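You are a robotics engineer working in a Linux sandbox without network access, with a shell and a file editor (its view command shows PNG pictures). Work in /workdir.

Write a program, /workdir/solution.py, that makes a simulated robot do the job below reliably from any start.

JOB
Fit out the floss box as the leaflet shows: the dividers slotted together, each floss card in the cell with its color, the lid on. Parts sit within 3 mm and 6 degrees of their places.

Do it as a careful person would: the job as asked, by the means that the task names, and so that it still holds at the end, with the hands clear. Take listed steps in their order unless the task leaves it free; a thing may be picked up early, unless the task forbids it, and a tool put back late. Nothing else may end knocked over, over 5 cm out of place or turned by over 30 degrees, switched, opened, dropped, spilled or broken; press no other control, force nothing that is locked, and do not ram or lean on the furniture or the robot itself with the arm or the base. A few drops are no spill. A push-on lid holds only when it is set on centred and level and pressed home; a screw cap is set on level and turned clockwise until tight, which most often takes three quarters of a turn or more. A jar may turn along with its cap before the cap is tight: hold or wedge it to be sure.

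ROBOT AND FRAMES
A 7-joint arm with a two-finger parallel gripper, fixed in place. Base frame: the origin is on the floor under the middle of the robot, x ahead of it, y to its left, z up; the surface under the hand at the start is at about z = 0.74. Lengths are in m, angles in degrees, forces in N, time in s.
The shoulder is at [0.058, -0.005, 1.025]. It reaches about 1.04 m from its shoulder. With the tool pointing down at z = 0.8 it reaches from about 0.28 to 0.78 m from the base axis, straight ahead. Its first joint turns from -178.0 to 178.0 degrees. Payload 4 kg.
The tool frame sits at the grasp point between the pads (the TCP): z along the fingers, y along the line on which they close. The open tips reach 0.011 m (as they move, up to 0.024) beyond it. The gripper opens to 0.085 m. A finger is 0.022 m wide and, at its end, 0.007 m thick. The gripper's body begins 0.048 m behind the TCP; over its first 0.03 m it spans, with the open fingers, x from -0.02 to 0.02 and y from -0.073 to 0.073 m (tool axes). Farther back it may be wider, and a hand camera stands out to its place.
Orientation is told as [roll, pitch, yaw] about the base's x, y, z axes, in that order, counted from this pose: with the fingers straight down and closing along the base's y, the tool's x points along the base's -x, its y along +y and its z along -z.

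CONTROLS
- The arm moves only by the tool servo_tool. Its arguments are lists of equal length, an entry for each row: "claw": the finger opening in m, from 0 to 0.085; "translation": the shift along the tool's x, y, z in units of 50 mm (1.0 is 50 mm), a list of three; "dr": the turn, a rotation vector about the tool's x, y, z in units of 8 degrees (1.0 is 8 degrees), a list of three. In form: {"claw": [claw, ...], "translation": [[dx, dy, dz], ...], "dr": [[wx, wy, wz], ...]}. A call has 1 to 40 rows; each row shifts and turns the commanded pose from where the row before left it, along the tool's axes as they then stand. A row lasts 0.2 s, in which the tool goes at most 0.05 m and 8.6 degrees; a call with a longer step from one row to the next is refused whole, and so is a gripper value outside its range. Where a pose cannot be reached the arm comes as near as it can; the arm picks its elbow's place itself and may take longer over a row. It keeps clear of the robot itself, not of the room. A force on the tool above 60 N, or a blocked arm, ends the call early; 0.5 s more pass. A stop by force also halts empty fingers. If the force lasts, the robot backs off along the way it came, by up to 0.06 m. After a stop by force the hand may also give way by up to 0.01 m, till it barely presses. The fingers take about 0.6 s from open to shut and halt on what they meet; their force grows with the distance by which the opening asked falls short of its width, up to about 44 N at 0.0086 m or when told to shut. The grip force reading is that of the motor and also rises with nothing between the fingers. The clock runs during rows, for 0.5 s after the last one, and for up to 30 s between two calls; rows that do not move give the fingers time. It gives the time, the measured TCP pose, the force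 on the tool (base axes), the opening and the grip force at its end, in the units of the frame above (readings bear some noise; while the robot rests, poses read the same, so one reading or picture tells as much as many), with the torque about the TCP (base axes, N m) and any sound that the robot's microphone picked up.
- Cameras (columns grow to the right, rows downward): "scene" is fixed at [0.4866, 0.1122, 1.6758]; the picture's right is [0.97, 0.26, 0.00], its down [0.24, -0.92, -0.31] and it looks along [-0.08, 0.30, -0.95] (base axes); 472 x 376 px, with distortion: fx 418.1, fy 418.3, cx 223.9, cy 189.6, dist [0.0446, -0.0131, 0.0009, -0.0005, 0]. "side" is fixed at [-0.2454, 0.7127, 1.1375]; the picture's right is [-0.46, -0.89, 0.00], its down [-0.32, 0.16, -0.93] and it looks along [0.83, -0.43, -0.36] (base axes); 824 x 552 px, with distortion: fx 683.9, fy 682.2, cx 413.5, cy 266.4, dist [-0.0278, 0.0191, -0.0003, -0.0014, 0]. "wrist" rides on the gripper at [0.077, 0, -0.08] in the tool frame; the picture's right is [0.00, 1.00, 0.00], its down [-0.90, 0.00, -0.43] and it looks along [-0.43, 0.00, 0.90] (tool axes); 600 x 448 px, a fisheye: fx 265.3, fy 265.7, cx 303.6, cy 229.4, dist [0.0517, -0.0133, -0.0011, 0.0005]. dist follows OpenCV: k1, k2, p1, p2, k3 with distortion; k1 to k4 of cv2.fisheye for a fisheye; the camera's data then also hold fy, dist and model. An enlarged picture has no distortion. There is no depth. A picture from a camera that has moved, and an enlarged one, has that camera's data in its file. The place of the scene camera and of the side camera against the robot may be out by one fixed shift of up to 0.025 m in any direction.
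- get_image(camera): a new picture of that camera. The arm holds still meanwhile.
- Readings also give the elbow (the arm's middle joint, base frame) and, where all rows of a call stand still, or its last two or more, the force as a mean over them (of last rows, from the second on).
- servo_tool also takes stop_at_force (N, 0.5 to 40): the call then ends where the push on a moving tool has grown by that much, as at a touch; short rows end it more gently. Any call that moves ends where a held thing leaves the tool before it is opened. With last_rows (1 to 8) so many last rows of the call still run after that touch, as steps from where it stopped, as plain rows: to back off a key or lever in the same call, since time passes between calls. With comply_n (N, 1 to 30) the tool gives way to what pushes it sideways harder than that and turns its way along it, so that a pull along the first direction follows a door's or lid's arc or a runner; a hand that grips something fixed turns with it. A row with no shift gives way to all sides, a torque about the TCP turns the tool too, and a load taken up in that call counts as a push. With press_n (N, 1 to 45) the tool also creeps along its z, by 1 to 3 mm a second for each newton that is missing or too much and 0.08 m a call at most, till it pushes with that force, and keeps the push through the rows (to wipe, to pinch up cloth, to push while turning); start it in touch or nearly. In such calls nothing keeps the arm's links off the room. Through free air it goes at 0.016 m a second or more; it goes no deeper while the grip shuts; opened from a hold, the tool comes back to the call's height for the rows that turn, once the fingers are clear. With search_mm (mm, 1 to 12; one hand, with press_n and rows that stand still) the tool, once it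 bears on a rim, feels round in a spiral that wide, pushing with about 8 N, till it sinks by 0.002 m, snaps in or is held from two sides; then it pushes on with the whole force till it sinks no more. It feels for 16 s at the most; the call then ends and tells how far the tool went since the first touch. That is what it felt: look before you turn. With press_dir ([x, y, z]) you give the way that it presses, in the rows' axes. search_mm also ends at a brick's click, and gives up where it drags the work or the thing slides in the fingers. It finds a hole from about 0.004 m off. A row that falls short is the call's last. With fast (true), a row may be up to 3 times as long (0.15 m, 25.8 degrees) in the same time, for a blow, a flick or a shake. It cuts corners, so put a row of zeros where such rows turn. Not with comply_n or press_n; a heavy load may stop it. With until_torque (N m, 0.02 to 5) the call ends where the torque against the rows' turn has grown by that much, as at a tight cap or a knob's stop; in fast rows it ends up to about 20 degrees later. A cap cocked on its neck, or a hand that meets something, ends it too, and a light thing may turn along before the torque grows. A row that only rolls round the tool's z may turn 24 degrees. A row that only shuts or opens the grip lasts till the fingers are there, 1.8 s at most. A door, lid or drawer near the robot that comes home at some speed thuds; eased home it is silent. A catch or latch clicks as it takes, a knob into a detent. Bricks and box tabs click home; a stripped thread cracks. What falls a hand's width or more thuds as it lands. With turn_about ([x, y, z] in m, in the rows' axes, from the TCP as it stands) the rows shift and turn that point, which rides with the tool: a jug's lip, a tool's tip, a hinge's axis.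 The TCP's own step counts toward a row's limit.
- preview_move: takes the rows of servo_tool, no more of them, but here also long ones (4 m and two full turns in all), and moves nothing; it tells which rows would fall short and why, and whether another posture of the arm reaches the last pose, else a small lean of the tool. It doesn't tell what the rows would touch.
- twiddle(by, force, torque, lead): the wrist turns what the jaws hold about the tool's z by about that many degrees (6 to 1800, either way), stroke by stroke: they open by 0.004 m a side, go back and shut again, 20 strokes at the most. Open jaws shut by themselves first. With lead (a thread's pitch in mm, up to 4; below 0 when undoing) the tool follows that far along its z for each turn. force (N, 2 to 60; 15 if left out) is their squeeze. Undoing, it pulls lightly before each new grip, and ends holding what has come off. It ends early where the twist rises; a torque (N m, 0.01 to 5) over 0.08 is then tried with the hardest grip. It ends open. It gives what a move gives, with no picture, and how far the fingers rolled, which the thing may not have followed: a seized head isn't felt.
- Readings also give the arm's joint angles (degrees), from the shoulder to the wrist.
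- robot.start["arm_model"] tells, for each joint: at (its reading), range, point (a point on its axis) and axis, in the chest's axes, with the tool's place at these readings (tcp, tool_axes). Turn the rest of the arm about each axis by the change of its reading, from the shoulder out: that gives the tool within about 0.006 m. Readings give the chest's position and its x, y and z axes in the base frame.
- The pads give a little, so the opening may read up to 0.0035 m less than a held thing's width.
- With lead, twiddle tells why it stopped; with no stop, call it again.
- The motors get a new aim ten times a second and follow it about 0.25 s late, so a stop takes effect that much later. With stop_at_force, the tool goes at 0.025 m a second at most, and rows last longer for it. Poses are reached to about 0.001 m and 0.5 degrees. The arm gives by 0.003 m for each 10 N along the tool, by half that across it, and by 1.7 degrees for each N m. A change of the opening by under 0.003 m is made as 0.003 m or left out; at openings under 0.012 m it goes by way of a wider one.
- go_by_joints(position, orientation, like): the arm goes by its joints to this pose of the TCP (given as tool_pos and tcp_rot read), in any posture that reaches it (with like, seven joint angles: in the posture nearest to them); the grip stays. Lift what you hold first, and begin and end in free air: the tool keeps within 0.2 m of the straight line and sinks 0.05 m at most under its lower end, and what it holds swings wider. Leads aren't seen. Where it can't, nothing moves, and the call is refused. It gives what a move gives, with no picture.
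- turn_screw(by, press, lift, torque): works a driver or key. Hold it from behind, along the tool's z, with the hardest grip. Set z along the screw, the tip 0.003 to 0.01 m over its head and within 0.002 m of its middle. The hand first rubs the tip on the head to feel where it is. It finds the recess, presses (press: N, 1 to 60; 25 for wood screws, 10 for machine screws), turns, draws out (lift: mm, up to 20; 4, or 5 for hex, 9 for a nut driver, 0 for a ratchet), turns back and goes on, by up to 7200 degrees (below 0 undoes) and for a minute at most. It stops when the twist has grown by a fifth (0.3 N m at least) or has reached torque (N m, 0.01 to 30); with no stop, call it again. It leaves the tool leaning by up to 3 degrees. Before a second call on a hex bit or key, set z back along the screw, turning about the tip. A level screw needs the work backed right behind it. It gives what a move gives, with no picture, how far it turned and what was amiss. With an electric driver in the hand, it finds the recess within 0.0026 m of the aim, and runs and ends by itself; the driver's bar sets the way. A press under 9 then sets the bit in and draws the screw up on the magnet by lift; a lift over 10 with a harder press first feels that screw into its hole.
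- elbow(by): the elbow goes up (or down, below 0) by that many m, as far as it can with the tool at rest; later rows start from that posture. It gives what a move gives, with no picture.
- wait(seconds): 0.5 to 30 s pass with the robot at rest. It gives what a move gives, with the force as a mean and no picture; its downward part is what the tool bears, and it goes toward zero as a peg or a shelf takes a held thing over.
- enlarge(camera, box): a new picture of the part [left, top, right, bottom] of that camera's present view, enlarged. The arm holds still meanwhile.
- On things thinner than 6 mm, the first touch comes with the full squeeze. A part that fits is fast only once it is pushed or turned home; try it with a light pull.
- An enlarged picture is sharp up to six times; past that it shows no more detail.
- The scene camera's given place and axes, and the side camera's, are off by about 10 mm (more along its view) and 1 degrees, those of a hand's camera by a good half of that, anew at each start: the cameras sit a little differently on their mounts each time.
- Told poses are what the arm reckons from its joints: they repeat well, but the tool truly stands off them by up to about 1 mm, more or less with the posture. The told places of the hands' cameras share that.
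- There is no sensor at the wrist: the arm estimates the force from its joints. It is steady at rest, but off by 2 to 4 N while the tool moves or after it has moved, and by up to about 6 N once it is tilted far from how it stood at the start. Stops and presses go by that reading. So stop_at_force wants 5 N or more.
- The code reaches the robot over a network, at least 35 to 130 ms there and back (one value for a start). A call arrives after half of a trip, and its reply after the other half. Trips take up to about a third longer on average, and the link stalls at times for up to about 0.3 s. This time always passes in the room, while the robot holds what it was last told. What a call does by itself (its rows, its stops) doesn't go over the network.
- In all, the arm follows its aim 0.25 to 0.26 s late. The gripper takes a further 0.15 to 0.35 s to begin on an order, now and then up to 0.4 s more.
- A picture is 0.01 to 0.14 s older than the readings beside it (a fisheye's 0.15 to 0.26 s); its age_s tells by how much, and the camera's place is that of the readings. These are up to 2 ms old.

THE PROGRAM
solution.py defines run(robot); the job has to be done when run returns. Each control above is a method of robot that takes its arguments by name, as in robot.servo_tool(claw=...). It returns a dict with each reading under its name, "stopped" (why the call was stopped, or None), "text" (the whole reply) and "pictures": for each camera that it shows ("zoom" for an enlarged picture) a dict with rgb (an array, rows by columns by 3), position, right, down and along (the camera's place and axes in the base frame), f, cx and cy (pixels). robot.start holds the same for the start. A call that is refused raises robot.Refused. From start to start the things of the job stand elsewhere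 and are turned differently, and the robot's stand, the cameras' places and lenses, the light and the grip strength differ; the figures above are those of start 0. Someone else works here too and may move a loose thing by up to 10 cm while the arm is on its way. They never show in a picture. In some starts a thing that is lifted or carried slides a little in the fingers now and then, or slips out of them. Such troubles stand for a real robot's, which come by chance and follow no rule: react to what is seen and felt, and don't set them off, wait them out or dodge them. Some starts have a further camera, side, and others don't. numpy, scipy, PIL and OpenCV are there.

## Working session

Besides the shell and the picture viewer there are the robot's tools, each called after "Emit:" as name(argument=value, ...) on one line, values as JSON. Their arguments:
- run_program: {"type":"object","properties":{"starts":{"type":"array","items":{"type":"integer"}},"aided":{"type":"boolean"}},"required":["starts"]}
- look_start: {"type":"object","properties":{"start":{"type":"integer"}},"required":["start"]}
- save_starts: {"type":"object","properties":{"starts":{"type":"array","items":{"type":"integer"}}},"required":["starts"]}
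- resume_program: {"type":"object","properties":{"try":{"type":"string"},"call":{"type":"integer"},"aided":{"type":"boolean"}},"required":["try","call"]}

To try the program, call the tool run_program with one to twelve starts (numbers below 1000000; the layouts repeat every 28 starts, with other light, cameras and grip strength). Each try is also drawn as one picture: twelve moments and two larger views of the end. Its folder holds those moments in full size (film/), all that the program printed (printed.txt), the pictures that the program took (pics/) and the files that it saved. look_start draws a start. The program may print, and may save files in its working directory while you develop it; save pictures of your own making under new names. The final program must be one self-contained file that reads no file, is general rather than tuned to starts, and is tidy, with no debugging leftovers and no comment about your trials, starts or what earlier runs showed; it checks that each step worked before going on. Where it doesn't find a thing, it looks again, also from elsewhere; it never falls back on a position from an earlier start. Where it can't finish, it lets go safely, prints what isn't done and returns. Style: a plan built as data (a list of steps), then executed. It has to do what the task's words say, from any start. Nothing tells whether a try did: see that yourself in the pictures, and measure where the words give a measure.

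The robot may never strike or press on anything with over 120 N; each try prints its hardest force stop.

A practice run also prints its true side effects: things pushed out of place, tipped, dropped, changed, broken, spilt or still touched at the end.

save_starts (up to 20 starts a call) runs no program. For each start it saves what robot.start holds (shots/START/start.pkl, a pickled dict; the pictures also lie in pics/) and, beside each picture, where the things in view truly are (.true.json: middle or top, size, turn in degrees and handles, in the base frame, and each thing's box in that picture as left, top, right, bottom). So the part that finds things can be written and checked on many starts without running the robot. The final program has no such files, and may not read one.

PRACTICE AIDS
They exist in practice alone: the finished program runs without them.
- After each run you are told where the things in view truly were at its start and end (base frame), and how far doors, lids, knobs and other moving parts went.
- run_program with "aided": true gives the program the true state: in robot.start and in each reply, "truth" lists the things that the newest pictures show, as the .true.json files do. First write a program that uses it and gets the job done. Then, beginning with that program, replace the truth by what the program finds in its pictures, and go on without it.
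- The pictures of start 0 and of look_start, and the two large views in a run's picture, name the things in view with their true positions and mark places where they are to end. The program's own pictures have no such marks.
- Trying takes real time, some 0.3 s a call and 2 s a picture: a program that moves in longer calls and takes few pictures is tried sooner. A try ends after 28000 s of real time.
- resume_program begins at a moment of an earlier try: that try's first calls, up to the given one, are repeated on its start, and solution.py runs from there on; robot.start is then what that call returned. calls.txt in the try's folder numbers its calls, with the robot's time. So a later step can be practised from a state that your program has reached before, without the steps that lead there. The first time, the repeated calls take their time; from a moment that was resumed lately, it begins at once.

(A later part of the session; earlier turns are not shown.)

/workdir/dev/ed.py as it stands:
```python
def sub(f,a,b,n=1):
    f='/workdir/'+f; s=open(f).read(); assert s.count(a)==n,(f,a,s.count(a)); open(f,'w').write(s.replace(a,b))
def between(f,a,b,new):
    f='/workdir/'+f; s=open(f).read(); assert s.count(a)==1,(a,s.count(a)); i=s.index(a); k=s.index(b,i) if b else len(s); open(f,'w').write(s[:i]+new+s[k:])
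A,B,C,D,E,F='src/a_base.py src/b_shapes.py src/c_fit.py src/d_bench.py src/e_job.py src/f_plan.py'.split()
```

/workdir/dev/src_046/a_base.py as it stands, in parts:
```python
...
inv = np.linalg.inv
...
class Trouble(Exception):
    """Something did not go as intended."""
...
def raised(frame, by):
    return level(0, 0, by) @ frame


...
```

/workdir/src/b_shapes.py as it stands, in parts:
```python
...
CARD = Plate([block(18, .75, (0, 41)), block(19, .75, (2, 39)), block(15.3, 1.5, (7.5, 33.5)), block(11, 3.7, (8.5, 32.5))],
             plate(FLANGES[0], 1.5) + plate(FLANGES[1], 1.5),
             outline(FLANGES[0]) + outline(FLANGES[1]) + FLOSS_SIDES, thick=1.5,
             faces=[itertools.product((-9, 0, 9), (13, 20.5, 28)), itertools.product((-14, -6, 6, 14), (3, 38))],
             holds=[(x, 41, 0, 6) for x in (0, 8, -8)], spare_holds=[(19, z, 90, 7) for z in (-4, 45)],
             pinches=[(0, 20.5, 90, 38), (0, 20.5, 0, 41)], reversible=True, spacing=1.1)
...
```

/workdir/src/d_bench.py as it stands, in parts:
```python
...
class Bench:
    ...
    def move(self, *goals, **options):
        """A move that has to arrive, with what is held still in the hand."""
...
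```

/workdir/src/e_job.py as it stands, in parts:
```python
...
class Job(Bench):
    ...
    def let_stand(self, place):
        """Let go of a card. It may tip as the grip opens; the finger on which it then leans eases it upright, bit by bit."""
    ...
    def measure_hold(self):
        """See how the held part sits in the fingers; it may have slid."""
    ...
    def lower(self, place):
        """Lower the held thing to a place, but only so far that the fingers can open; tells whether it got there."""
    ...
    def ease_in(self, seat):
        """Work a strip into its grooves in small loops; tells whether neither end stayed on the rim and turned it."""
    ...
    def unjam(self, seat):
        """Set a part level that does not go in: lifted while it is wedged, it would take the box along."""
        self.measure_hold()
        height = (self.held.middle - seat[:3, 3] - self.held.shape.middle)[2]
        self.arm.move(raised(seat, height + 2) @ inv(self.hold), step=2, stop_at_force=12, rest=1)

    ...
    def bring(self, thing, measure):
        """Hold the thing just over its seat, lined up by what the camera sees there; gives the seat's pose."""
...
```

```bash
cd /workdir; python - <<'E'
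exec(open('dev/ed.py').read())
between(E,'    def unjam(self, seat):','    def handy','''    def sink(self, seat):
        """Lower a part into its seat, or else set it level: lifted while wedged, it would take the box along."""
        if self.lower(seat):
            return True
        self.measure_hold()
        height = (self.held.middle - seat[:3, 3] - self.held.shape.middle)[2]
        self.arm.move(raised(seat, height + 2) @ inv(self.hold), step=2, stop_at_force=12, rest=1)
        return False

''')
between(E,'''        if not (part.shape is CARD and shift < 4 and turn < 15''','''        self.let_stand(seat) if''','''        if not (shift < (4 if part.shape is CARD else 16) and turn < 15 and self.sink(seat)):
            for _ in range(3):
                seat = self.bring(part, self.measure_hold)
                if (part.shape is CARD or self.ease_in(seat)) and self.sink(seat):
                    break
            else:
                raise Trouble(f"the {part.name} does not go in")
''')
E
sed -n '/c15[5-9] /,/c167 /p' runs/047_start11/log.txt | cut -c1-170;  sed -n '/c42[4-6] /,/c432 /p' runs/047_start11/log.txt | cut -c1-170; sed -n '/c439 /,/c452 /p' runs/047_start14/log.txt | cut -c1-150
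```

```text
    move c156 t245.1 [408.5 468.3 830.8] [-0.1  0.1  0.  -7.9] e[-0.1  0.2 -0.6] w15.7 j[-13  72  11  59 -15] F[0.0, 1.9, 1.4]  
    move c157 t246.9 [408.1 467.9 809.6] [-0.1  0.1  0.  -7.9] e[-0.5 -0.2  0.2] w15.7 j[-13  74  12  57 -16] F[-0.4, 0.6, 2.1]  
    move c158 t248.0 [408.2 467.9 809.8] [-0.1  0.1  0.  -7.9] e w1.6 j[-13  74  12  57 -16] F[-0.4, 0.5, 2.2]  
    move c159 t253.0 [648.7 422.1 852.6] [ 0.1 -0.4  0.  30. ] e[-2.  -1.  -0.3] w1.6 j[-11   2  11  99  30] F[0.9, 1.0, 0.3]  
  view 51 call 160
  refit box v[51] q0.71 True [606.8 407.2 748.8] y-24.5 t0.0 d[ 0.7 -0.2  0. ][ 0.  -0.   0.1] ERR[ 0.8 -0.8  0.3] ty-25.0 tt0
  view 52 call 161
  refit teal card v[52] q0.94 True [649.3 422.5 792.3] y-114.4 t0.5 d[-0.3  0.1 -1.5][-0.1  0.1 -0. ] ERR[ 0.2 -0.6 -0.2] ty-24.0 tt0
    move c162 t254.3 [648.7 422.1 852.7] [ 0.2 -0.4  0.  30. ] e[-2.3 -0.5 -1.7] w1.6 j[-11   2  11  99  30] F[0.9, 1.0, 0.4] it fell short 
    move c163 t257.6 [648.9 421.5 853.4] [ 0.1 -0.4  0.  30. ] e[-2.1 -1.1 -1. ] w1.6 j[-4  2  4 99 30] F[0.6, 0.4, 1.1] it fell short 
TROUBLE the arm stopped: it fell short
 put_down teal card call 163
    move c164 t258.7 [648.9 421.5 853.3] [ 0.1 -0.4  0.  30. ] e[258.2   0.9  24.6] w1.6 j[-4  2  4 99 30] F[0.6, 0.3, 1.0] it fell short 
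    move c166 t270.4 [390.8 420.9 827.6] [-0.2  0.1  0.   0. ] e[ 0.1  0.3 -1.1] w0.0 j[-3 85  2 52 -2] F[0.6, 1.4, 1.7] stopped in row 14: the held thing left the tool; 
TROUBLE the teal card slipped out
    move c167 t271.6 [391.  420.9 827.6] [-0.1  0.2  0.   0. ] e w8.0 j[-3 85  2 52 -1] F[0.6, 1.4, 1.6]  
    move c424 t672.0 [609.3 370.6 832.4] [-0.   0.   0.  32.6] e[ 0.1 -0.3 -0.2] w5.6 j[-9 48  9 73 29] F[-0.2, 1.6, -0.2]  
    move c425 t673.8 [609.5 371.2 810.5] [-0.   0.   0.  32.6] e[ 0.3  0.3 -0.1] w5.6 j[-9 49  9 70 29] F[0.8, 1.6, 0.8]  
    move c426 t675.0 [609.6 371.2 810.6] [-0.   0.   0.  32.6] e w1.6 j[-9 49  9 70 29] F[0.9, 1.8, 1.0]  
 put_down purple card call 426
    move c427 t679.0 [390.9 420.3 829.9] [0.3 0.  0.  0.2] e[-0.  -0.3 -0.3] w1.6 j[-7 85  6 52 -4] F[-0.2, 1.0, 1.9]  
    move c428 t682.2 [390.9 420.3 812.2] [0.2 0.1 0.  0.3] e[-0.  -0.3  5. ] w1.6 j[-7 86  6 50 -4] F[-0.4, -0.5, 10.8] it fell short 
    move c429 t684.0 [390.7 420.  812.2] [0.3 0.  0.  0.3] e w6.1 j[-7 86  6 50 -4] F[1.3, 1.8, 2.1]  
  view 138 call 430
  tipped purple card +1/0.49/4 w6.1 v138
    move c431 t686.6 [390.6 421.1 806.9] [0.3 0.  0.  0.1] e[-0.3  0.8 -5.3] w6.1 j[-7 86  6 49 -4] F[-0.5, 2.2, 1.7] it fell short 
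  view 139 call 432
  tipped purple card +1/0.48/4 w6.1 v139
    move c433 t691.3 [391.6 420.4 812.7] [0.3 0.  0.  0.2] e[0.7 0.1 0.5] w6.1 j[-7 86  6 50 -4] F[0.8, 0.3, 0.6]  
  view 140 call 434
  tipped purple card +1/0.48/5 w6.1 v140
    move c435 t694.8 [390.5 420.9 812.7] [0.3 0.  0.  0.1] e[-0.4  0.6  0.5] w6.1 j[-7 86  6 50 -4] F[0.7, 2.0, 1.2]  
  view 141 call 436
  tipped purple card +1/0.35/2 w6.1 v141
    move c437 t698.4 [391.5 420.6 812.7] [0.3 0.  0.  0.2] e[0.6 0.3 0.5] w6.1 j[-7 86  6 50 -4] F[0.4, 1.0, 0.9]  
  view 142 call 438
  tipped purple card -0/0.39/5 w6.1 v142
    move c439 t699.9 [391.6 420.3 820.7] [0.3 0.  0.  0.2] e[ 0.4 -0.1  0.3] w6.1 j[-7 85  6 51 -4] F[-0.2, 1.6, -1.4]  
    move c440 t700.9 [391.2 420.7 830.5] [0.3 0.  0.  0.2] e[-0.   0.3  0.1] w6.1 j[-7 85  6 52 -4] F[0.7, 1.8, 0.6]  
    move c441 t703.5 [584.8 367.  843.7] [ 0.1  0.2  0.  30.3] e[ 0.  -0.3  0.3] w85.1 j[-10  55   9  70  26] F[-0.1, 2.2, 0.3]  
  view 143 call 442
  refit box v[143] q0.63 True [606.4 407.9 748.8] y-24.7 t0.0 d[ 0.1  0.  -0. ][ 0.   0.  -0.1] ERR[ 0.4 -0.1  0.3] ty-25.0 tt0
  read pink card v143 True q0.73 [-0.   2.4  0.2] [12.3  0.1  1. ] ERR[-0.4 -0.4 -0. ] ty-24.0 tt9
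 take pink card w1.5 lean 0 cost 1 claw 16 scoop True
    move c443 t705.6 [598.4 375.7 829.5] [-0.2 -0.  -0.  31.3] e[-0.2 -0.2  0.7] w16.3 j[-10  50  10  71  27] F[1.0, 0.9, 0.8]  
    move c444 t707.4 [598.7 375.8 806.8] [-0.2 -0.  -0.  31.3] e[ 0.1 -0.1  0. ] w16.3 j[-10  51  10  69  26] F[0.6, 2.0, 1.8]  
    move c445 t708.8 [592.6 378.2 807.4] [-0.2 -0.  -0.  30.8] e[ 0.  -0.3 -0.3] w16.3 j[-10  52  10  68  26] F[0.6, 0.8, 1.1]  
  TILT c446 servo_tool pin +0.3/1
    move c446 t710.0 [592.7 378.2 807.4] [-0.2 -0.  -0.  30.8] e w1.6 j[-10  52  10  68  26] F[0.8, 0.8, 0.9]  
    move c447 t711.0 [592.9 378.2 811.7] [-0.2 -0.  -0.  29.8] e[ 0.1 -0.2  0.3] w1.6 j[-10  52   9  68  25] F[1.6, 0.8, 1.3]  
    move c448 t712.5 [593.2 378.2 808.2] [-0.2 -0.  -0.  29.9] e[ 0.4 -0.2 -0.2] w1.6 j[-10  52   9  68  25] F[0.7, 1.8, 2.1]  
    move c449 t714.1 [593.2 378.3 808.4] [-0.2 -0.  -0.  29.9] e w6.1 j[-10  52   9  68  25] F[0.6, 1.8, 2.0]  
  view 144 call 450
  tipped pink card +0/0.58/0 w6.1 v144
    move c451 t715.6 [592.7 378.1 816.5] [-0.2 -0.  -0.  29.8] e[-0.3 -0.2  0.2] w6.1 j[-10  52   9  69  25] F[-0.1, 1.7, 1.2]  
    move c452 t716.6 [593.  378.3 829. ] [-0.2 -0.  -0.  29.8] e[-0.   0.   0.3] w6.1 j[-10  51   9  71  25] F[0.1, 0.5, 0.4]  
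    move c453 t718.3 [584.3 366.9 843. ] [-0.1 -0.2 -0.  30.2] e[-0.5 -0.4 -0.4] w85.1 j[-10  55   9  69  25] F[0.2, 2.2, 1.6]  
  view 145 call 454
  refit box v[145] q0.62 True [606.2 407.9 748.8] y-24.7 t0.0 d[-0.2 -0.1 -0. ][-0.  0. -0.] ERR[ 0.2 -0.1  0.3] ty-25.0 tt0
  read pink card v145 True q0.81 [-0.  -0.5  0. ] [0. 0. 0.] ERR[ 0.1 -0.8  0.3] ty-25.0 tt0
 settled pink card False [0.5 0. ]
=== grey card call 454 cpu 77
    move c455 t721.9 [505.3 508.3 869.5] [16.8 17.1  0.  -3.2] e[ 0.2  0.5 -0.5] w85.1 j[-17  39  -8  80   6] F[-0.7, 1.4, 0.6]  
  view 146 call 456
    move c457 t724.0 [464.4 528.4 845.4] [ 0.  -0.1  0.  -7.5] e[ 0.3 -0.2  0.4] w85.1 j[ -5  46   5  74 -10] F[0.7, 2.5, 0.6]  
  view 147 call 458
  refit grey card v[146, 147] q0.90 True [473.2 535.4 750.3] y-135.0 t0.1 d[ 2.2 -1.1 -0.2][-0.1 -0.  -0.1] ERR[ 0.2 -0.6  0.8] ty-46.0 tt0
 take grey card w1.5 lean 0 cost 0 claw 16 scoop False
    move c459 t726.6 [473.5 535.8 831. ] [-0.1 -0.1 -0.  -7.7] e[ 0.2  0.5 -0. ] w16.0 j[-5 42  5 75 -9] F[0.3, 1.0, 0.9]  
    move c460 t728.4 [472.4 535.5 808.9] [-0.1 -0.1 -0.  -7.7] e[-0.8  0.2 -0.1] w16.0 j[ -5  44   5  73 -10] F[0.3, 1.3, 2.2]  
    move c461 t729.6 [472.4 535.6 809.1] [-0.1 -0.1 -0.  -7.7] e w1.6 j[ -5  44   5  73 -10] F[0.3, 1.4, 2.4]  
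    move c462 t733.0 [577.4 385.2 854.4] [ 0.  -0.1  0.  28.5] e[ 0.2 -0.3 -0.2] w1.6 j[-10  53   9  72  24] F[0.6, 1.4, 0.5]  
  view 148 call 463
  refit box v[148] q0.68 True [606.5 408.3 748.8] y-24.6 t0.0 d[0.2 0.5 0. ][0.  0.  0.1] ERR[0.5 0.3 0.3] ty-25.0 tt0
  view 149 call 464
  refit grey card v[149] q0.92 True [577.8 385.2 795.1] y-114.8 t0.2 d[-0.1  0.2 -0.6][ 0.1  0.  -0. ] ERR[ 0.7 -0.8 -0.4] ty-25.0 tt0
    move c465 t734.7 [577.1 385.1 855.6] [ 0.  -0.1  0.  28.5] e[-0.3 -0.7  0.5] w1.6 j[-10  53   9  72  24] F[0.8, 1.3, 0.5]  
    move c466 t737.7 [577.  385.3 814.6] [ 0.  -0.1  0.  28.5] e[-0.4 -0.5  0.3] w1.6 j[-10  56   9  67  24] F[-0.8, 2.3, 1.4]  
    move c467 t739.3 [577.2 385.7 811.4] [ 0.  -0.1  0.  28.5] e[-0.2 -0.1  0.1] w1.6 j[-10  56   9  66  24] F[-1.1, 1.8, 1.1]  
  TILT c468 servo_tool gry -1.6/5
    move c468 t740.9 [577.2 385.8 811.8] [ 0.  -0.1  0.  28.5] e w7.7 j[-10  56   9  66  24] F[-1.1, 1.8, 1.5]  
  view 150 call 469
  tipped grey card -1/0.31/5 w7.7 v150
    move c470 t744.2 [577.9 385.6 811.6] [ 0.  -0.1  0.  28.5] e[ 0.6 -0.1  0.2] w7.7 j[-10  55   9  66  24] F[-0.5, 2.6, 0.8]  
  view 151 call 471
  tipped grey card +1/0.28/5 w7.7 v151
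  TILT c472 servo_tool gry -0.2/0
    move c472 t747.7 [577.1 385.6 811.9] [ 0.  -0.1  0.  28.5] e[-0.2 -0.1  0.5] w7.7 j[-10  56   9  66  24] F[0.5, 1.1, 2.1]  
  view 152 call 473
  tipped grey card +0/0.39/0 w7.7 v152
    move c474 t749.5 [576.9 385.5 819.7] [ 0.  -0.1  0.  28.5] e[-0.3 -0.2  0.1] w7.7 j[-10  55   9  67  24] F[-0.3, 1.3, 1.2]  
    move c475 t750.5 [577.2 385.9 828.8] [ 0.1 -0.2  0.  28.5] e[0.  0.2 0. ] w7.7 j[-10  55   9  68  24] F[0.5, 1.3, 0.8]  
    move c476 t752.1 [569.3 374.6 843.1] [ 0.2 -0.2  0.  28.9] e[-0.2 -0.1 -0.3] w85.1 j[-10  58   9  68  24] F[0.4, 0.5, 0.5]  
  view 153 call 477
  refit box v[153] q0.68 True [606.2 408.2 748.8] y-24.6 t0.0 d[-0.2 -0.2 -0. ][ 0.  0. -0.] ERR[0.2 0.2 0.3] ty-25.0 tt0
  read pink card v153 True q0.74 [ 0.  -0.5  0. ] [0. 0. 0.] ERR[ 0.1 -0.6  0.3] ty-25.0 tt0
  read grey card v153 True q0.60 [ 0.  -0.2  0. ] [0. 0. 0.] ERR[ 0.4 -0.4  0.3] ty-25.0 tt0
 settled grey card False [0.2 0. ]
=== black card call 477 cpu 80
    move c478 t755.9 [406.  472.9 869.6] [16.7 17.1  0.  -7.8] e[ 0.3  0.5 -0.4] w85.1 j[-19  72 -11  61   7] F[0.4, 1.1, 0.6]  
  view 154 call 479
    move c480 t758.0 [364.3 494.1 845. ] [  0.1   0.1   0.  -13.6] e[-0.2  1.1  0.1] w85.1 j[ -5  73   4  60 -16] F[0.6, 0.5, -0.3]  
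  view 155 call 481
  refit black card v[154, 155] q0.91 True [373.  501.7 750.2] y-134.8 t0.2 d[ 1.2 -2.9 -0.2][-0.2  0.  -0. ] ERR[ 0.1 -0.3  0.7] ty-45.0 tt0
 take black card w1.5 lean 0 cost 0 claw 16 scoop False
    move c482 t760.7 [373.2 502.1 830.1] [ -0.1  -0.1  -0.  -13.2] e[ 0.   0.5 -0.8] w16.3 j[ -5  70   4  60 -16] F[0.5, 2.3, 0.7]  
    move c483 t762.5 [373.2 501.9 808.8] [ -0.1  -0.1  -0.  -13.2] e[ 0.1  0.3 -0.1] w16.3 j[ -4  72   4  57 -16] F[0.9, 2.1, 2.3]  
    move c484 t763.8 [373.2 501.9 809. ] [ -0.1  -0.1  -0.  -13.2] e w1.6 j[ -4  72   4  57 -16] F[1.0, 2.0, 2.5]  
    move c485 t767.7 [561.1 393.  855.4] [-0.  -0.1 -0.  27.1] e[-0.7  0.2  0.8] w1.6 j[-10  56   9  70  22] F[0.0, 1.5, 0.9]  
  view 156 call 486
  refit box v[156] q0.67 True [606.3 408.3 748.8] y-24.6 t0.0 d[0.  0.2 0. ][0. 0. 0.] ERR[0.3 0.3 0.3] ty-25.0 tt0
  view 157 call 487
  refit black card v[157] q0.95 True [561.2 392.9 796.8] y-114.8 t0.2 d[0.1 0.  0.2][-0.2 -0.2 -0. ] ERR[ 0.2 -0.1  0.3] ty-25.0 tt0
    move c488 t769.3 [562.1 392.7 854.3] [-0.  -0.1 -0.  27.2] e[ 0.5 -0.2 -0.1] w1.6 j[-10  55   9  70  22] F[0.2, 2.2, 1.3]  
    move c489 t772.3 [562.  393.  813.7] [-0.  -0.1 -0.  27.1] e[ 0.4  0.1 -0.5] w1.6 j[-10  58   9  65  22] F[-0.4, 2.0, 1.6]  
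    move c490 t773.7 [562.  393.3 811.3] [-0.  -0.1 -0.  27.1] e[0.4 0.4 0.1] w1.6 j[-10  58   9  65  22] F[0.0, 0.9, 1.2]  
  TILT c491 servo_tool bla +1.1/3
    move c491 t775.2 [561.9 393.3 811.6] [-0.1 -0.6 -0.  27.1] e w6.1 j[-10  59   9  64  22] F[0.5, 0.9, 1.6]  
  view 158 call 492
  tipped black card +1/0.45/3 w6.1 v158
    move c493 t777.7 [562.  393.3 811.7] [-0.1 -0.6 -0.  27.1] e[0.2 0.2 0.5] w6.1 j[-10  59   9  64  22] F[0.9, 1.1, 1.3]  
  view 159 call 494
  tipped black card -1/0.41/3 w6.1 v159
    move c495 t780.2 [561.7 393.2 811.2] [-0.1 -0.6 -0.  27.1] e[-0.1  0.1 -0. ] w6.1 j[-10  59   9  64  22] F[1.4, 1.7, 0.6]  
  view 160 call 496
  tipped black card -1/0.41/3 w6.1 v160
    move c497 t783.2 [561.7 393.2 811.1] [-0.1 -0.6 -0.  27.1] e[-0.1  0.1 -0.1] w6.1 j[-10  59   9  64  22] F[1.7, 1.5, 0.8]  
  view 161 call 498
  tipped black card +1/0.46/3 w6.1 v161
    move c499 t785.3 [561.7 393.3 811.4] [-0.1 -0.6 -0.  27.1] e[-0.1  0.2  0.2] w6.1 j[-10  59   9  64  22] F[-0.4, 2.2, 0.8]  
  view 162 call 500
  tipped black card -1/0.41/4 w6.1 v162
    move c501 t788.0 [561.6 393.2 811.3] [-0.1 -0.6 -0.  27.1] e[-0.2  0.1  0.1] w6.1 j[-10  59   9  64  22] F[0.4, 0.6, 0.5]  
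  view 163 call 502
  tipped black card +1/0.44/3 w6.1 v163
    move c503 t789.9 [561.5 393.3 811.3] [-0.1 -0.6 -0.  27.1] e[-0.3  0.2  0.1] w6.1 j[-10  59   9  64  22] F[0.7, 1.1, -0.2]  
  view 164 call 504
  tipped black card -1/0.40/4 w6.1 v164
    move c505 t792.5 [562.5 392.1 811.3] [-0.1 -0.6 -0.  27.2] e[ 0.7 -1.   0.1] w6.1 j[-10  59   9  64  22] F[-0.3, 1.5, 0.1]  
  view 165 call 506
  tipped black card +1/0.41/4 w6.1 v165
  TILT c507 servo_tool bla +0.2/1
    move c507 t794.4 [561.4 393.3 811.1] [-0.1 -0.6 -0.  27.1] e[-0.4  0.2 -0.1] w6.1 j[-10  59   9  64  22] F[0.8, 1.3, -0.1]  
  view 166 call 508
  tipped black card +0/0.50/0 w6.1 v166
    move c509 t796.0 [561.  393.3 819.1] [ 0.  -0.7  0.  27.1] e[-0.6  0.1 -0.1] w6.1 j[-10  58   9  65  22] F[0.8, 0.8, -0.7]  
    move c510 t796.9 [561.2 393.5 828.7] [ 0.  -0.7  0.  27. ] e[-0.4  0.3 -0.1] w6.1 j[-10  58   9  66  22] F[-0.9, 1.4, 0.6]  
    move c511 t798.6 [554.1 382.1 843.4] [ 0.  -0.1  0.  27.5] e[0.3 0.3 0. ] w85.1 j[-10  60   9  67  22] F[-0.3, 0.6, 0.9]  
  view 167 call 512
  refit box v[167] q0.67 True [606.5 408.3 748.8] y-24.6 t0.0 d[ 0.2  0.1 -0. ][-0.  0.  0.] ERR[0.5 0.3 0.3] ty-25.0 tt0
  read grey card v167 True q0.58 [ 0.  -0.5  0. ] [0. 0. 0.] ERR[ 1.  -0.4  0.3] ty-25.0 tt0
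  read black card v167 True q0.68 [ 0.  -0.5  0. ] [0. 0. 0.] ERR[ 0.5 -0.3  0.3] ty-25.0 tt0
 settled black card False [0.5 0. ]
    move c513 t800.4 [580.7 440.3 842.9] [ 0.  -0.1  0.  25. ] e[-0.3 -0.6 -0.5] w85.1 j[-9 39  9 78 22] F[0.4, 0.7, 0.1]  
  view 168 call 514
  refit box v[168] q0.67 True [606.8 407.9 748.8] y-24.5 t0.0 d[ 0.4 -0.3 -0. ][ 0. -0.  0.] ERR[ 0.8 -0.1  0.3] ty-25.0 tt0
  read orange card v168 True q0.84 [ 0. -0.  0.] [0. 0. 1.] ERR[-0.2 -1.5  0.3] ty-24.0 tt0
  read red card v168 True q0.84 [ 0.  -0.5  0. ] [0. 0. 0.] ERR[-0.2 -1.7  0.3] ty-25.0 tt0
 settled red card True [0.5 0. ]
    move c515 t802.0 [596.4 433.4 843.1] [ 0.  -0.1  0.  26.2] e[-0.4 -0.  -0.3] w85.1 j[-9 35  9 80 23] F[-0.6, 1.3, 1.7]  
  view 169 call 516
  refit box v[169] q0.63 True [606.8 408.1 748.8] y-24.6 t0.0 d[-0.1  0.2 -0. ][ 0.  0. -0.] ERR[0.8 0.1 0.3] ty-25.0 tt0
  read red card v169 True q0.79 [ 0.  -0.3  0. ] [0. 0. 0.] ERR[-0.4 -1.3  0.3] ty-25.0 tt0
  read yellow card v169 True q0.82 [ 0.  -0.2  0. ] [0. 0. 1.] ERR[-0.4 -0.5  0.3] ty-25.0 tt0
  read orange card v169 True q0.85 [0. 0. 0.] [0. 0. 1.] ERR[-0.1 -1.3  0.3] ty-24.0 tt0
 settled orange card True [0. 1.]
    move c517 t803.6 [612.6 426.9 843.5] [ 0.  -0.1  0.  27.5] e[0.3 0.3 0.1] w85.1 j[-9 31  9 83 25] F[0.0, 0.9, 0.3]  
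  view 170 call 518
  refit box v[170] q0.54 False [606.9 408.1 748.8] y-24.5 t0.0 d[0.1 0.  0. ][ 0. -0.  0.] ERR[0.8 0.1 0.3] ty-25.0 tt0
    move c519 t806.8 [521.3 283.5 964. ] [21.6 -8.6  0.   7.3] e[-1.2  0.1  0.2] w85.1 j[-18  95 -11  44  21] F[-0.5, 2.4, 0.7]  
  view 171 call 520
    move c521 t809.3 [462.5 366.  963. ] [  2.1 -23.3   0.   -8. ] e[ 1.2  0.2 -0. ] w85.1 j[  3  95  22  45 -30] F[0.4, 0.0, 1.2]  
  view 172 call 522
    move c523 t817.1 [611.6 427.3 843.4] [-0.2 -0.1 -0.  27.6] e[0.2 0.3 0. ] w85.1 j[-12  30  12  83  24] F[0.5, 2.9, 0.8]  
  view 173 call 524
  read orange card v173 True q0.87 [ 0.  -1.3  0. ] [ 0.  0. -0.] ERR[ 0.1 -1.4  0.3] ty-24.0 tt0
  read green card v173 True q0.69 [ 0.  -1.2  0. ] [0. 0. 1.] ERR[ 0.1 -0.4  0.3] ty-24.0 tt0
  read yellow card v173 True q0.87 [ 0.  -1.5  0. ] [ 0.  0. -0.] ERR[-0.2 -0.5  0.3] ty-25.0 tt0
 settled yellow card True [1.5 0. ]
    move c525 t818.5 [627.  419.7 843.4] [-0.2 -0.1 -0.  28.8] e[ 0.1 -0.3  0. ] w85.1 j[-12  26  12  86  26] F[-0.9, 1.7, 1.3]  
  view 174 call 526
  refit box v[174] q0.66 True [606.7 407.7 748.8] y-24.5 t0.0 d[ 0.9 -0.4 -0. ][ 0.  -0.  -0.1] ERR[ 0.7 -0.3  0.3] ty-25.0 tt0
< truncated lines 183-326 >
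...[0.1 0.1 0.3] ty-25.0 tt0
  read blue card v203 True q0.73 [ 0.  -0.7  0. ] [0. 0. 1.] ERR[16.3 -6.8  0.3] ty155.0 tt180
  read pink card v203 True q0.76 [ 0.  -0.5  0. ] [ 0.  0. -0.] ERR[ 0.1 -0.6  0.3] ty-25.0 tt0
  read purple card v203 True q0.83 [ 0.  -0.2  0. ] [0. 0. 1.] ERR[0.3 0.4 0.3] ty155.0 tt180
 settled purple card True [0.3 1. ]
    move c601 t940.1 [584.9 367.2 843.2] [-0.  -0.1 -0.  30.5] e[ 0.3 -0.3 -0.2] w85.1 j[-32  54  28  73  16] F[-0.6, 1.5, 0.7]  
  view 204 call 602
  refit box v[204] q0.47 False [606.  408.  748.8] y-24.3 t0.0 d[-0.1 -0.2  0. ][ 0.  -0.   0.3] ERR[0.1 0.1 0.3] ty-25.0 tt0
    move c603 t943.0 [521.1 283.4 963.7] [21.4 -8.7  0.   7.4] e[-0.8 -0.  -0.1] w85.1 j[-42  94   9  43   4] F[0.6, 1.3, 1.3]  
  view 205 call 604
    move c605 t945.5 [460.9 366.  962.6] [  2.2 -23.2   0.   -7.8] e[ 0.3  0.2 -0.4] w85.1 j[-19  94  35  50 -41] F[0.6, 0.4, 1.4]  
  view 206 call 606
    move c607 t953.5 [584.9 367.2 843.8] [ 0.1 -0.2  0.  30.4] e[ 0.3 -0.5  0.4] w85.1 j[-32  55  29  72  16] F[-0.2, 1.5, 0.8]  
  view 207 call 608
  read purple card v207 True q0.78 [ 0.  -1.5  0. ] [0. 0. 0.] ERR[1.4 0.1 0.3] ty155.0 tt180
  read grey card v207 True q0.56 [ 0. -1.  0.] [0. 0. 0.] ERR[ 1.  -0.7  0.3] ty-25.0 tt0
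  read pink card v207 True q0.82 [ 0.  -1.5  0. ] [0. 0. 0.] ERR[ 1.  -0.9  0.3] ty-25.0 tt0
 settled pink card True [1.5 0. ]
    move c609 t955.0 [569.7 374.2 843.4] [ 0.1 -0.2  0.  29.1] e[ 0.6 -0.5  0. ] w85.1 j[-32  58  29  71  14] F[-0.7, 1.3, -0.2]  
  view 208 call 610
  refit box v[208] q0.58 True [606.3 408.  748.8] y-24.5 t0.0 d[ 0.4 -0.2  0. ][-0.   0.  -0.2] ERR[0.3 0.  0.3] ty-25.0 tt0
  read pink card v208 True q0.77 [ 0.  -0.5  0. ] [ 0.  0. -0.] ERR[ 0.2 -0.8  0.3] ty-25.0 tt0
  read black card v208 True q0.60 [ 0.  -0.3  0. ] [ 0.  0. -0.] ERR[ 0.1 -0.6  0.3] ty-25.0 tt0
  read grey card v208 True q0.58 [ 0.  -0.3  0. ] [ 0.  0. -0.] ERR[ 0.5 -0.6  0.3] ty-25.0 tt0
 settled grey card True [0.3 0. ]
    move c611 t956.5 [553.  381.7 843.4] [ 0.1 -0.2  0.  27.6] e[-0.8  0.2  0. ] w85.1 j[-32  60  28  70  12] F[0.2, 0.4, 1.2]  
  view 209 call 612
  refit box v[209] q0.63 True [606.  408.3 748.8] y-24.6 t0.0 d[-0.3  0.2  0. ][-0.   0.  -0.1] ERR[0.  0.3 0.3] ty-25.0 tt0
  read grey card v209 True q0.62 [ 0.  -0.5  0. ] [ 0.  0. -0.] ERR[ 0.5 -0.4  0.3] ty-25.0 tt0
  read black card v209 True q0.70 [ 0.  -0.5  0. ] [ 0.  0. -0.] ERR[ 0.1 -0.3  0.3] ty-25.0 tt0
 settled black card True [0.5 0. ]
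===== lid call 612 cpu 123
    move c613 t960.1 [722.9 206.3 886.1] [ 25.9 -11.    0.    7.2] e[-0.3 -0.1  0.5] w85.1 j[-40  63  12  51   9] F[0.3, 1.5, 0.5]  
  view 210 call 614
    move c615 t963.0 [691.8 291.1 883.7] [-12.3 -25.1  -0.   -7.5] e[-0.   0.2 -0.3] w85.1 j[ -5  63  35  56 -36] F[-0.3, 1.3, 1.6]  
  view 211 call 616
 lid [774.9 271.1 750.4] y45.6 t0.0 0.6591854095458984
    move c617 t967.5 [590.7 407.9 835. ] [  0.   0.   0. -62.] e[-0.1  0.6  0.1] w85.1 j[-10  45   9  74 -66] F[-0.4, 1.4, 0.9]  
  view 212 call 618
  refit box v[212] q0.61 True [606.  407.8 748.8] y-24.5 t0.0 d[ 0.2 -0.5  0. ][ 0.  -0.   0.1] ERR[-0.  -0.2  0.3] ty-25.0 tt0
  read comb strip v212 True q0.99 [ 0.3 -0.4 -0. ] [-0.5 -0.1  0.2] ERR[-0.1 -0.7  0.8] ty-25.0 tt0
 settled comb strip True [0.4 0.5]
    move c619 t969.1 [598.9 424.4 834.3] [ -0.1  -0.   -0.  -62.6] e[-0.2 -0.5 -0.6] w85.1 j[ -9  38   9  78 -66] F[0.3, 1.2, 0.1]  
  view 213 call 620
  refit box v[213] q0.60 True [606.5 407.6 748.8] y-24.6 t0.0 d[0.5 0.  0. ][ 0.   0.  -0.1] ERR[ 0.5 -0.4  0.3] ty-25.0 tt0
  read comb strip v213 True q0.98 [0.2 0.1 0.2] [0.8 0.1 0.2] ERR[-0.2 -0.5  1. ] ty-25.0 tt0
 settled comb strip True [0.3 0.8]
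    move c621 t973.0 [606.3 393.  842.6] [-0.1 -0.  -0.  29.6] e[0.1 0.  0.7] w85.1 j[-26  42  24  78  20] F[-1.5, 1.6, -0.9]  
  view 214 call 622
  refit box v[214] q0.60 True [606.4 408.  748.8] y-24.5 t0.0 d[-0.2  0.3  0. ][-0.  0.  0.] ERR[ 0.4 -0.   0.3] ty-25.0 tt0
  read tab divider v214 True q0.93 [-0.5 -0.2  0.2] [-0.1  0.5  0.8] ERR[0.2 0.1 1. ] ty-24.0 tt0
 settled tab divider True [0.4 1. ]
    move c623 t974.6 [590.5 399.9 841.8] [-0.1 -0.  -0.  28.3] e[-0.2 -0.5 -0.1] w85.1 j[-26  46  23  76  18] F[0.3, 0.7, 0.7]  
  view 215 call 624
  refit box v[215] q0.64 True [606.5 408.  748.8] y-24.5 t0.0 d[0.1 0.1 0. ][-0.  0. -0.] ERR[0.5 0.  0.3] ty-25.0 tt0
  read tab divider v215 True q0.88 [-0.8 -0.2  0.8] [ 0.5 -0.5  0.5] ERR[-0.3 -0.5  1.6] ty-25.0 tt0
 settled tab divider True [1.3 0.9]
    move c625 t976.1 [575.6 407.7 841.5] [-0.1 -0.  -0.  27. ] e[ 0.3  0.1 -0.4] w85.1 j[-26  49  23  74  16] F[0.1, 1.8, 0.1]  
  view 216 call 626
  refit box v[216] q0.67 True [606.9 408.1 748.8] y-24.5 t0.0 d[ 0.3  0.2 -0. ][0. 0. 0.] ERR[0.9 0.1 0.3] ty-25.0 tt0
  read tab divider v216 True q0.86 [-0.6  0.   1. ] [ 0.4 -0.5  0.3] ERR[ 0.5 -1.1  1.8] ty-25.0 tt0
 settled tab divider True [1.3 0.7]
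    move c627 t977.9 [622.  386.1 841.8] [-0.1 -0.  -0.  30.8] e[-0.1 -0.3 -0.1] w85.1 j[-25  38  23  80  22] F[-1.1, 1.9, 0.8]  
  view 217 call 628
  refit box v[217] q0.58 True [606.7 407.7 748.8] y-24.6 t0.0 d[-0.  -0.4  0. ][-0.  -0.  -0.1] ERR[ 0.7 -0.3  0.3] ty-25.0 tt0
  read tab divider v217 True q0.97 [-0.2 -0.7  0. ] [-0.6 -0.   0.4] ERR[ 0.3 -0.3  0.8] ty-25.0 tt0
 settled tab divider True [0.6 0.7]
 take lid w19 lean 12 cost 14 claw 36 scoop False
    move c629 t980.9 [766.7 266.  835.8] [  5.9 -10.6   0.   10.1] e[-0.  -0.3  0.5] w36.5 j[-22  35  20  68   4] F[0.4, 1.8, 1.2]  
    move c630 t982.7 [770.1 268.8 813.6] [  5.9 -10.6   0.   10. ] e[-0.6  0.2 -0.2] w36.0 j[-22  35  20  66   4] F[-0.4, 1.4, 2.5]  
    move c631 t983.9 [770.9 268.8 814.7] [  5.9 -10.6   0.   10.1] e w19.2 j[-22  34  20  67   4] F[-0.5, 2.2, 1.1]  
    move c632 t989.5 [603.4 411.3 859.4] [ -7.7  -9.2  -0.  -76.7] e[0.5 0.4 0.2] w19.2 j[ -3  43  15  76 -86] F[-0.4, 1.1, -0.6]  
  view 218 call 633
  refit box v[218] q0.54 True [606.2 407.7 748.8] y-24.6 t0.0 d[-0.4 -0.2  0. ][-0.  0.  0.] ERR[ 0.2 -0.3  0.3] ty-25.0 tt0
  view 219 call 634
  lid hold [-8.1  0.  63.6] [-17.5  -2.3 164. ] q0.58
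    move c635 t991.1 [601.8 411.6 859.7] [ -7.8  -9.7  -0.  -76.9] e[-0.2  0.4  0. ] w19.2 j[ -3  44  15  75 -86] F[-0.1, 0.8, -0.3]  
    move c636 t992.9 [602.  411.  839.5] [ -7.7  -9.6  -0.  -76.9] e[-0.  -0.2 -0.2] w19.2 j[ -2  46  15  72 -87] F[-1.1, 1.1, 0.3]  
    move c637 t994.0 [602.1 411.3 838.3] [ -7.7  -9.6  -0.  -76.9] e[ 0.1  0.1 -0.4] w19.2 j[ -2  46  15  72 -87] F[-0.3, 1.6, 0.3]  
    move c638 t996.6 [602.3 411.2 829.2] [ -7.7  -9.6  -0.  -76.9] e[ 0.3 -0.  -0.5] w19.2 j[ -2  47  15  71 -87] F[0.0, 2.0, 0.5]  
    move c639 t999.9 [602.7 411.5 826.8] [ -7.8  -9.7  -0.  -76.9] e[ 0.7  0.3 12.1] w19.2 j[ -2  47  15  71 -87] F[-0.5, 1.5, 1.6] stopped in row 13: the force on the to
    move c640 t1001.1 [602.7 411.4 826.7] [ -7.8  -9.7  -0.  -76.8] e w33.6 j[ -2  47  15  71 -87] F[0.0, 1.8, 1.0]  
    move c641 t1002.7 [599.4 413.6 842. ] [ -7.8  -9.7  -0.  -77.2] e[-0.6 -0.1 -0.4] w33.6 j[ -2  46  15  72 -87] F[-0.1, 1.4, 0.8]  
    move c642 t1003.7 [599.9 413.6 854.9] [ -7.8  -9.7  -0.  -77.1] e[-0.1 -0.1 -0.4] w33.6 j[ -2  45  15  74 -87] F[-0.4, 1.0, 0.4]  
    move c643 t1008.3 [575.  331.  885.6] [27.7 -3.3  0.   7.4] e[-0.5  0.   0. ] w84.8 j[-46  83  14  42   6] F[-1.0, 1.4, 0.3]  
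  view 220 call 644
    move c645 t1011.4 [522.2 403.7 884.3] [ -5.1 -27.2  -0.   -8.2] e[0.2 0.1 0.3] w84.8 j[ -6  83  40  49 -46] F[0.0, 2.0, 1.9]  
  view 221 call 646
 lid [607.2 408.4 763.1] y155.6 t0.0 0.599190890789032
    move c647 t1015.7 [595.8 415.9 863.3] [ -0.1   0.2   0.  -62.2] e[-0.3 -0.5 -0.1] w84.8 j[ -9  38   8  81 -65] F[-0.1, 1.4, -0.2]  
  view 222 call 648
  refit box v[222] q0.60 True [606.4 407.8 748.8] y-24.5 t0.0 d[ 0.1  0.2 -0. ][ 0.  -0.   0.1] ERR[ 0.4 -0.2  0.3] ty-25.0 tt0
    move c649 t1019.8 [580.8 440.8 843.6] [-0.4 -0.1 -0.  25.2] e[-0.1  0.4  0.2] w84.8 j[-22  38  20  80  18] F[-0.2, 1.0, 1.4]  
  view 223 call 650
  refit box v[223] q0.61 True [607.3 408.9 748.8] y-24.0 t0.0 d[ 0.4  1.3 -0. ][0.  0.  0.5] ERR[1.3 0.9 0.3] ty-25.0 tt0
  read orange card v223 True q0.55 [-0.   0.2  0. ] [0. 0. 1.] ERR[-0.2 -0.4  0.3] ty-24.0 tt0
  read red card v223 True q0.57 [ 0.  -0.3  0. ] [0. 0. 0.] ERR[-0.3 -0.7  0.3] ty-25.0 tt0
    move c651 t1021.4 [596.7 433.2 843. ] [-0.3  0.   0.  27.1] e[-0.4 -1.1 -0.4] w84.8 j[-22  34  20  82  20] F[0.7, 1.0, 1.0]  
  view 224 call 652
  refit box v[224] q0.60 True [607.2 407.9 748.8] y-24.5 t0.0 d[ 0.3 -1.   0. ][ 0.   0.  -0.5] ERR[ 1.2 -0.1  0.3] ty-25.0 tt0
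  read red card v224 True q0.61 [ 0.  -0.2  0. ] [0. 0. 0.] ERR[-0.  -1.6  0.3] ty-25.0 tt0
  read yellow card v224 True q0.51 [ 0.  -0.2  0. ] [0. 0. 0.] ERR[-0.1 -0.7  0.3] ty-25.0 tt0
  read orange card v224 True q0.58 [-0.   0.3  0. ] [0. 0. 0.] ERR[-0.  -1.4  0.3] ty-24.0 tt0
    move c653 t1023.0 [613.1 426.6 843.9] [-0.2 -0.  -0.  27.8] e[0.5 0.2 0.5] w84.8 j[-22  29  20  85  22] F[-0.2, 1.3, -0.1]  
  view 225 call 654
  refit box v[225] q0.53 True [606.9 407.9 748.8] y-24.5 t0.0 d[-0.2 -0.1 -0. ][0. 0. 0.] ERR[ 0.9 -0.1  0.3] ty-25.0 tt0
  read orange card v225 True q0.61 [0.  0.2 0. ] [0. 0. 0.] ERR[-0.3 -1.4  0.3] ty-24.0 tt0
  read green card v225 True q0.39 [-0.   0.2  0. ] [0. 0. 1.] ERR[-0.4 -0.5  0.3] ty-24.0 tt0
  read yellow card v225 True q0.58 [ 0.  -0.2  0. ] [0. 0. 1.] ERR[-0.4 -0.7  0.3] ty-25.0 tt0
    move c655 t1024.6 [627.5 419.8 843.2] [-0.3  0.   0.  29. ] e[-0.3  0.5 -0.2] w84.8 j[-21  24  20  87  24] F[-0.3, 0.6, 0.6]  
  view 226 call 656
  refit box v[226] q0.52 True [607.  407.8 748.8] y-24.5 t0.0 d[ 0.1  0.  -0. ][ 0. -0.  0.] ERR[ 1.  -0.2  0.3] ty-25.0 tt0
  read yellow card v226 True q0.48 [ 0.  -0.2  0. ] [ 0.  0. -0.] ERR[-0.3 -0.7  0.3] ty-25.0 tt0
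  read teal card v226 True q0.31 [ 0.  -1.2  0. ] [0. 0. 1.] ERR[-0.4 -1.2  0.3] ty-24.0 tt180
  read green card v226 True q0.32 [-0.   0.2  0. ] [0. 0. 1.] ERR[-0.3 -0.5  0.3] ty-24.0 tt0
    move c657 t1026.2 [643.3 412.  842.9] [-0.3  0.   0.  30.3] e[-0.1 -0.2 -0.5] w84.8 j[-21  17  20  91  27] F[-0.5, 0.7, 0.9]  
  view 227 call 658
  refit box v[227] q0.60 True [607.  407.5 748.8] y-24.5 t0.0 d[ 0.1 -0.3  0. ][ 0. -0. -0.] ERR[ 1.  -0.5  0.3] ty-25.0 tt0
  read green card v227 True q0.28 [-0.   0.5  0. ] [0. 0. 1.] ERR[-0.5 -0.7  0.3] ty-24.0 tt0
  read teal card v227 True q0.31 [ 0.  -1.2  0. ] [ 0.  0. -0.] ERR[-0.5 -1.5  0.3] ty-24.0 tt180
    move c659 t1028.1 [616.4 352.9 843.8] [-0.2 -0.  -0.  33.2] e[-0.   0.1  0.4] w84.8 j[-25  48  23  75  22] F[-0.3, 2.5, 0.7]  
  view 228 call 660
  refit box v[228] q0.50 True [606.3 407.8 748.8] y-24.5 t0.0 d[-0.7 -0.  -0. ][-0. -0. -0.] ERR[ 0.3 -0.2  0.3] ty-25.0 tt0
  read purple card v228 True q0.39 [ 0.  -0.2  0. ] [0. 0. 0.] ERR[0.5 0.1 0.3] ty155.0 tt180
  read blue card v228 True q0.48 [ 0.  -0.8  0. ] [0. 0. 0.] ERR[16.5 -7.2  0.3] ty155.0 tt180
    move c661 t1029.6 [599.6 359.9 842.7] [-0.3  0.   0.  31.8] e[-0.7 -0.2 -0.7] w84.8 j[-25  51  23  73  20] F[1.0, 1.4, 0.8]  
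  view 229 call 662
  refit box v[229] q0.48 True [605.3 408.3 748.8] y-24.7 t0.0 d[-1.2  0.  -0. ][-0.  -0.  -0.1] ERR[-0.7  0.3  0.3] ty-25.0 tt0
  read blue card v229 True q0.43 [ 0.  -0.7  0. ] [0. 0. 1.] ERR[15.3 -6.7  0.3] ty155.0 tt180
  read pink card v229 True q0.35 [ 0.  -0.5  0. ] [ 0.  0. -0.] ERR[-0.8 -0.5  0.3] ty-25.0 tt0
  read purple card v229 True q0.45 [ 0.  -0.2  0. ] [0. 0. 1.] ERR[-0.6  0.6  0.3] ty155.0 tt180
    move c663 t1031.2 [583.9 367.7 844.1] [-0.2 -0.  -0.  30.5] e[ 0.2 -0.   0.7] w84.8 j[-25  54  23  72  19] F[-0.9, 1.6, 0.5]  
  view 230 call 664
  refit box v[230] q0.49 True [606.5 407.9 748.8] y-24.7 t0.0 d[1.3 0.2 0. ][ 0.  0. -0.] ERR[ 0.5 -0.1  0.3] ty-25.0 tt0
  read purple card v230 True q0.38 [ 0.  -0.2  0. ] [0. 0. 1.] ERR[0.6 0.2 0.3] ty155.0 tt180
  read grey card v230 True q0.35 [ 0. -0.  0.] [0. 0. 1.] ERR[-0.5 -0.5  0.3] ty-25.0 tt0
  read pink card v230 True q0.38 [-0.  -0.5  0. ] [0. 0. 0.] ERR[ 0.4 -0.8  0.3] ty-25.0 tt0
    move c665 t1032.8 [569.7 374.5 843.2] [-0.3  0.   0.  29.2] e[ 0.3  0.1 -0.2] w84.8 j[-25  57  22  70  17] F[0.1, 1.5, -0.7]  
  view 231 call 666
  refit box v[231] q0.53 True [606.4 408.3 748.8] y-24.5 t0.0 d[-0.3  0.3 -0. ][-0.   0.   0.2] ERR[0.4 0.3 0.3] ty-25.0 tt0
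  read pink card v231 True q0.28 [-0.  -0.5  0. ] [ 0.  0. -0.] ERR[ 0.4 -0.4  0.3] ty-25.0 tt0
  read black card v231 True q0.35 [-0.  0.  0.] [ 0.  0. -0.] ERR[-0.  -1.1  0.3] ty-25.0 tt0
  read grey card v231 True q0.34 [0. 0. 0.] [ 0.  0. -0.] ERR[-0.6 -0.2  0.3] ty-25.0 tt0
    move c667 t1034.4 [554.4 381.9 843.7] [-0.3  0.   0.  27.8] e[0.5 0.1 0.3] w84.8 j[-25  59  22  69  15] F[0.6, 1.3, 0.7]  
  view 232 call 668
  refit box v[232] q0.58 True [606.5 408.1 748.8] y-24.6 t0.0 d[ 0.2 -0.2 -0. ][-0.   0.  -0.1] ERR[0.5 0.1 0.3] ty-25.0 tt0
  read grey card v232 True q0.33 [ 0.  -0.3  0. ] [0. 0. 0.] ERR[-0.2 -0.5  0.3] ty-25.0 tt0
  read black card v232 True q0.41 [ 0.  -0.2  0. ] [0. 0. 0.] ERR[ 0.3 -1.4  0.3] ty-25.0 tt0
    move c669 t1036.3 [554.1 382.2 941. ] [-0.   0.2  0.  27.7] e[-0.1  0.3  1. ] w84.8 j[-26  50  20  82  18] F[-0.2, 1.5, 1.6]  
END cpu 130
    move c439 t597.4 [572.  374.  824.9] [ 8.4 -8.2  0.   8.2] e[ 0.3  0.2 12.4] w20.0 j[ 10  77 -14  45  19] F[-3.0, 0.0, 1.1] stopped in row 15: the
    move c440 t598.5 [572.  373.9 824.9] [ 8.4 -8.1  0.   8.3] e w33.7 j[ 10  77 -14  45  19] F[-3.2, -0.2, 1.2]  
    move c441 t600.1 [569.1 371.  840.3] [ 8.4 -8.3  0.   8.3] e[-0.6 -0.7 -0.3] w33.7 j[ 10  77 -13  46  19] F[-0.9, -0.5, -0.2]  
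    move c442 t601.1 [569.7 371.7 854.9] [ 8.4 -8.3  0.   8.3] e[-0.   0.  -0.5] w33.7 j[ 10  76 -13  48  19] F[-1.9, 0.0, 0.4]  
    move c443 t602.9 [555.6 305.8 898.2] [27.6 -3.3  0.   7.9] e[-0.5 -0.4 -0.2] w85.1 j[ -7  90 -30  44  41] F[-2.3, -2.1, 1.1]  
  view 149 call 444
    move c445 t605.9 [498.8 383.6 896.6] [ -5.  -27.7  -0.   -8.8] e[-0.7  0.3 -0.2] w85.1 j[ 35  91   3  40 -19] F[-0.3, -0.7, 0.6]  
  view 150 call 446
 lid [574.4 375.  756.2] y134.9 t0.0 0.7226572036743164
    move c447 t610.6 [577.7 374.  863.5] [  0.1  -0.1   0.  -81.7] e[-0.2 -0.9 -0.6] w85.1 j[ 36  56 -30  76 -65] F[-2.4, -0.3, 0.5]  
  view 151 call 448
  refit box v[151] q0.72 True [574.5 376.9 748.7] y-44.9 t0.0 d[-0.4 -0.6  0. ][0.  0.  0.1] ERR[-0.5 -0.1  0.2] ty-45.0 tt0
 take lid w19 lean 0 cost 0 claw 36 scoop False
    move c449 t614.1 [573.7 375.1 841.5] [ 0.1  0.   0.  -6.9] e[ 0.   0.2 -0.6] w36.3 j[ 20  58 -17  70   3] F[-2.0, -0.2, 0.6]  
    move c450 t615.9 [573.1 375.  820. ] [ 0.1  0.   0.  -6.9] e[-0.6  0.1 -0.1] w36.3 j[ 19  59 -18  67   4] F[-1.6, -1.9, 1.3]  
    move c451 t617.2 [572.9 375.3 820.4] [ 0.1  0.   0.  -7. ] e w19.2 j[ 19  59 -18  67   4] F[-3.1, -1.4, 2.0]  
 put_down lid call 451
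    move c452 t620.6 [699.7 285.4 831.9] [ 0.  -0.1  0.  -0.1] e[-0.3 -0.2 -0.3] w19.2 j[ 19  31 -18  83   6] F[-0.7, 1.3, 0.0]  
```

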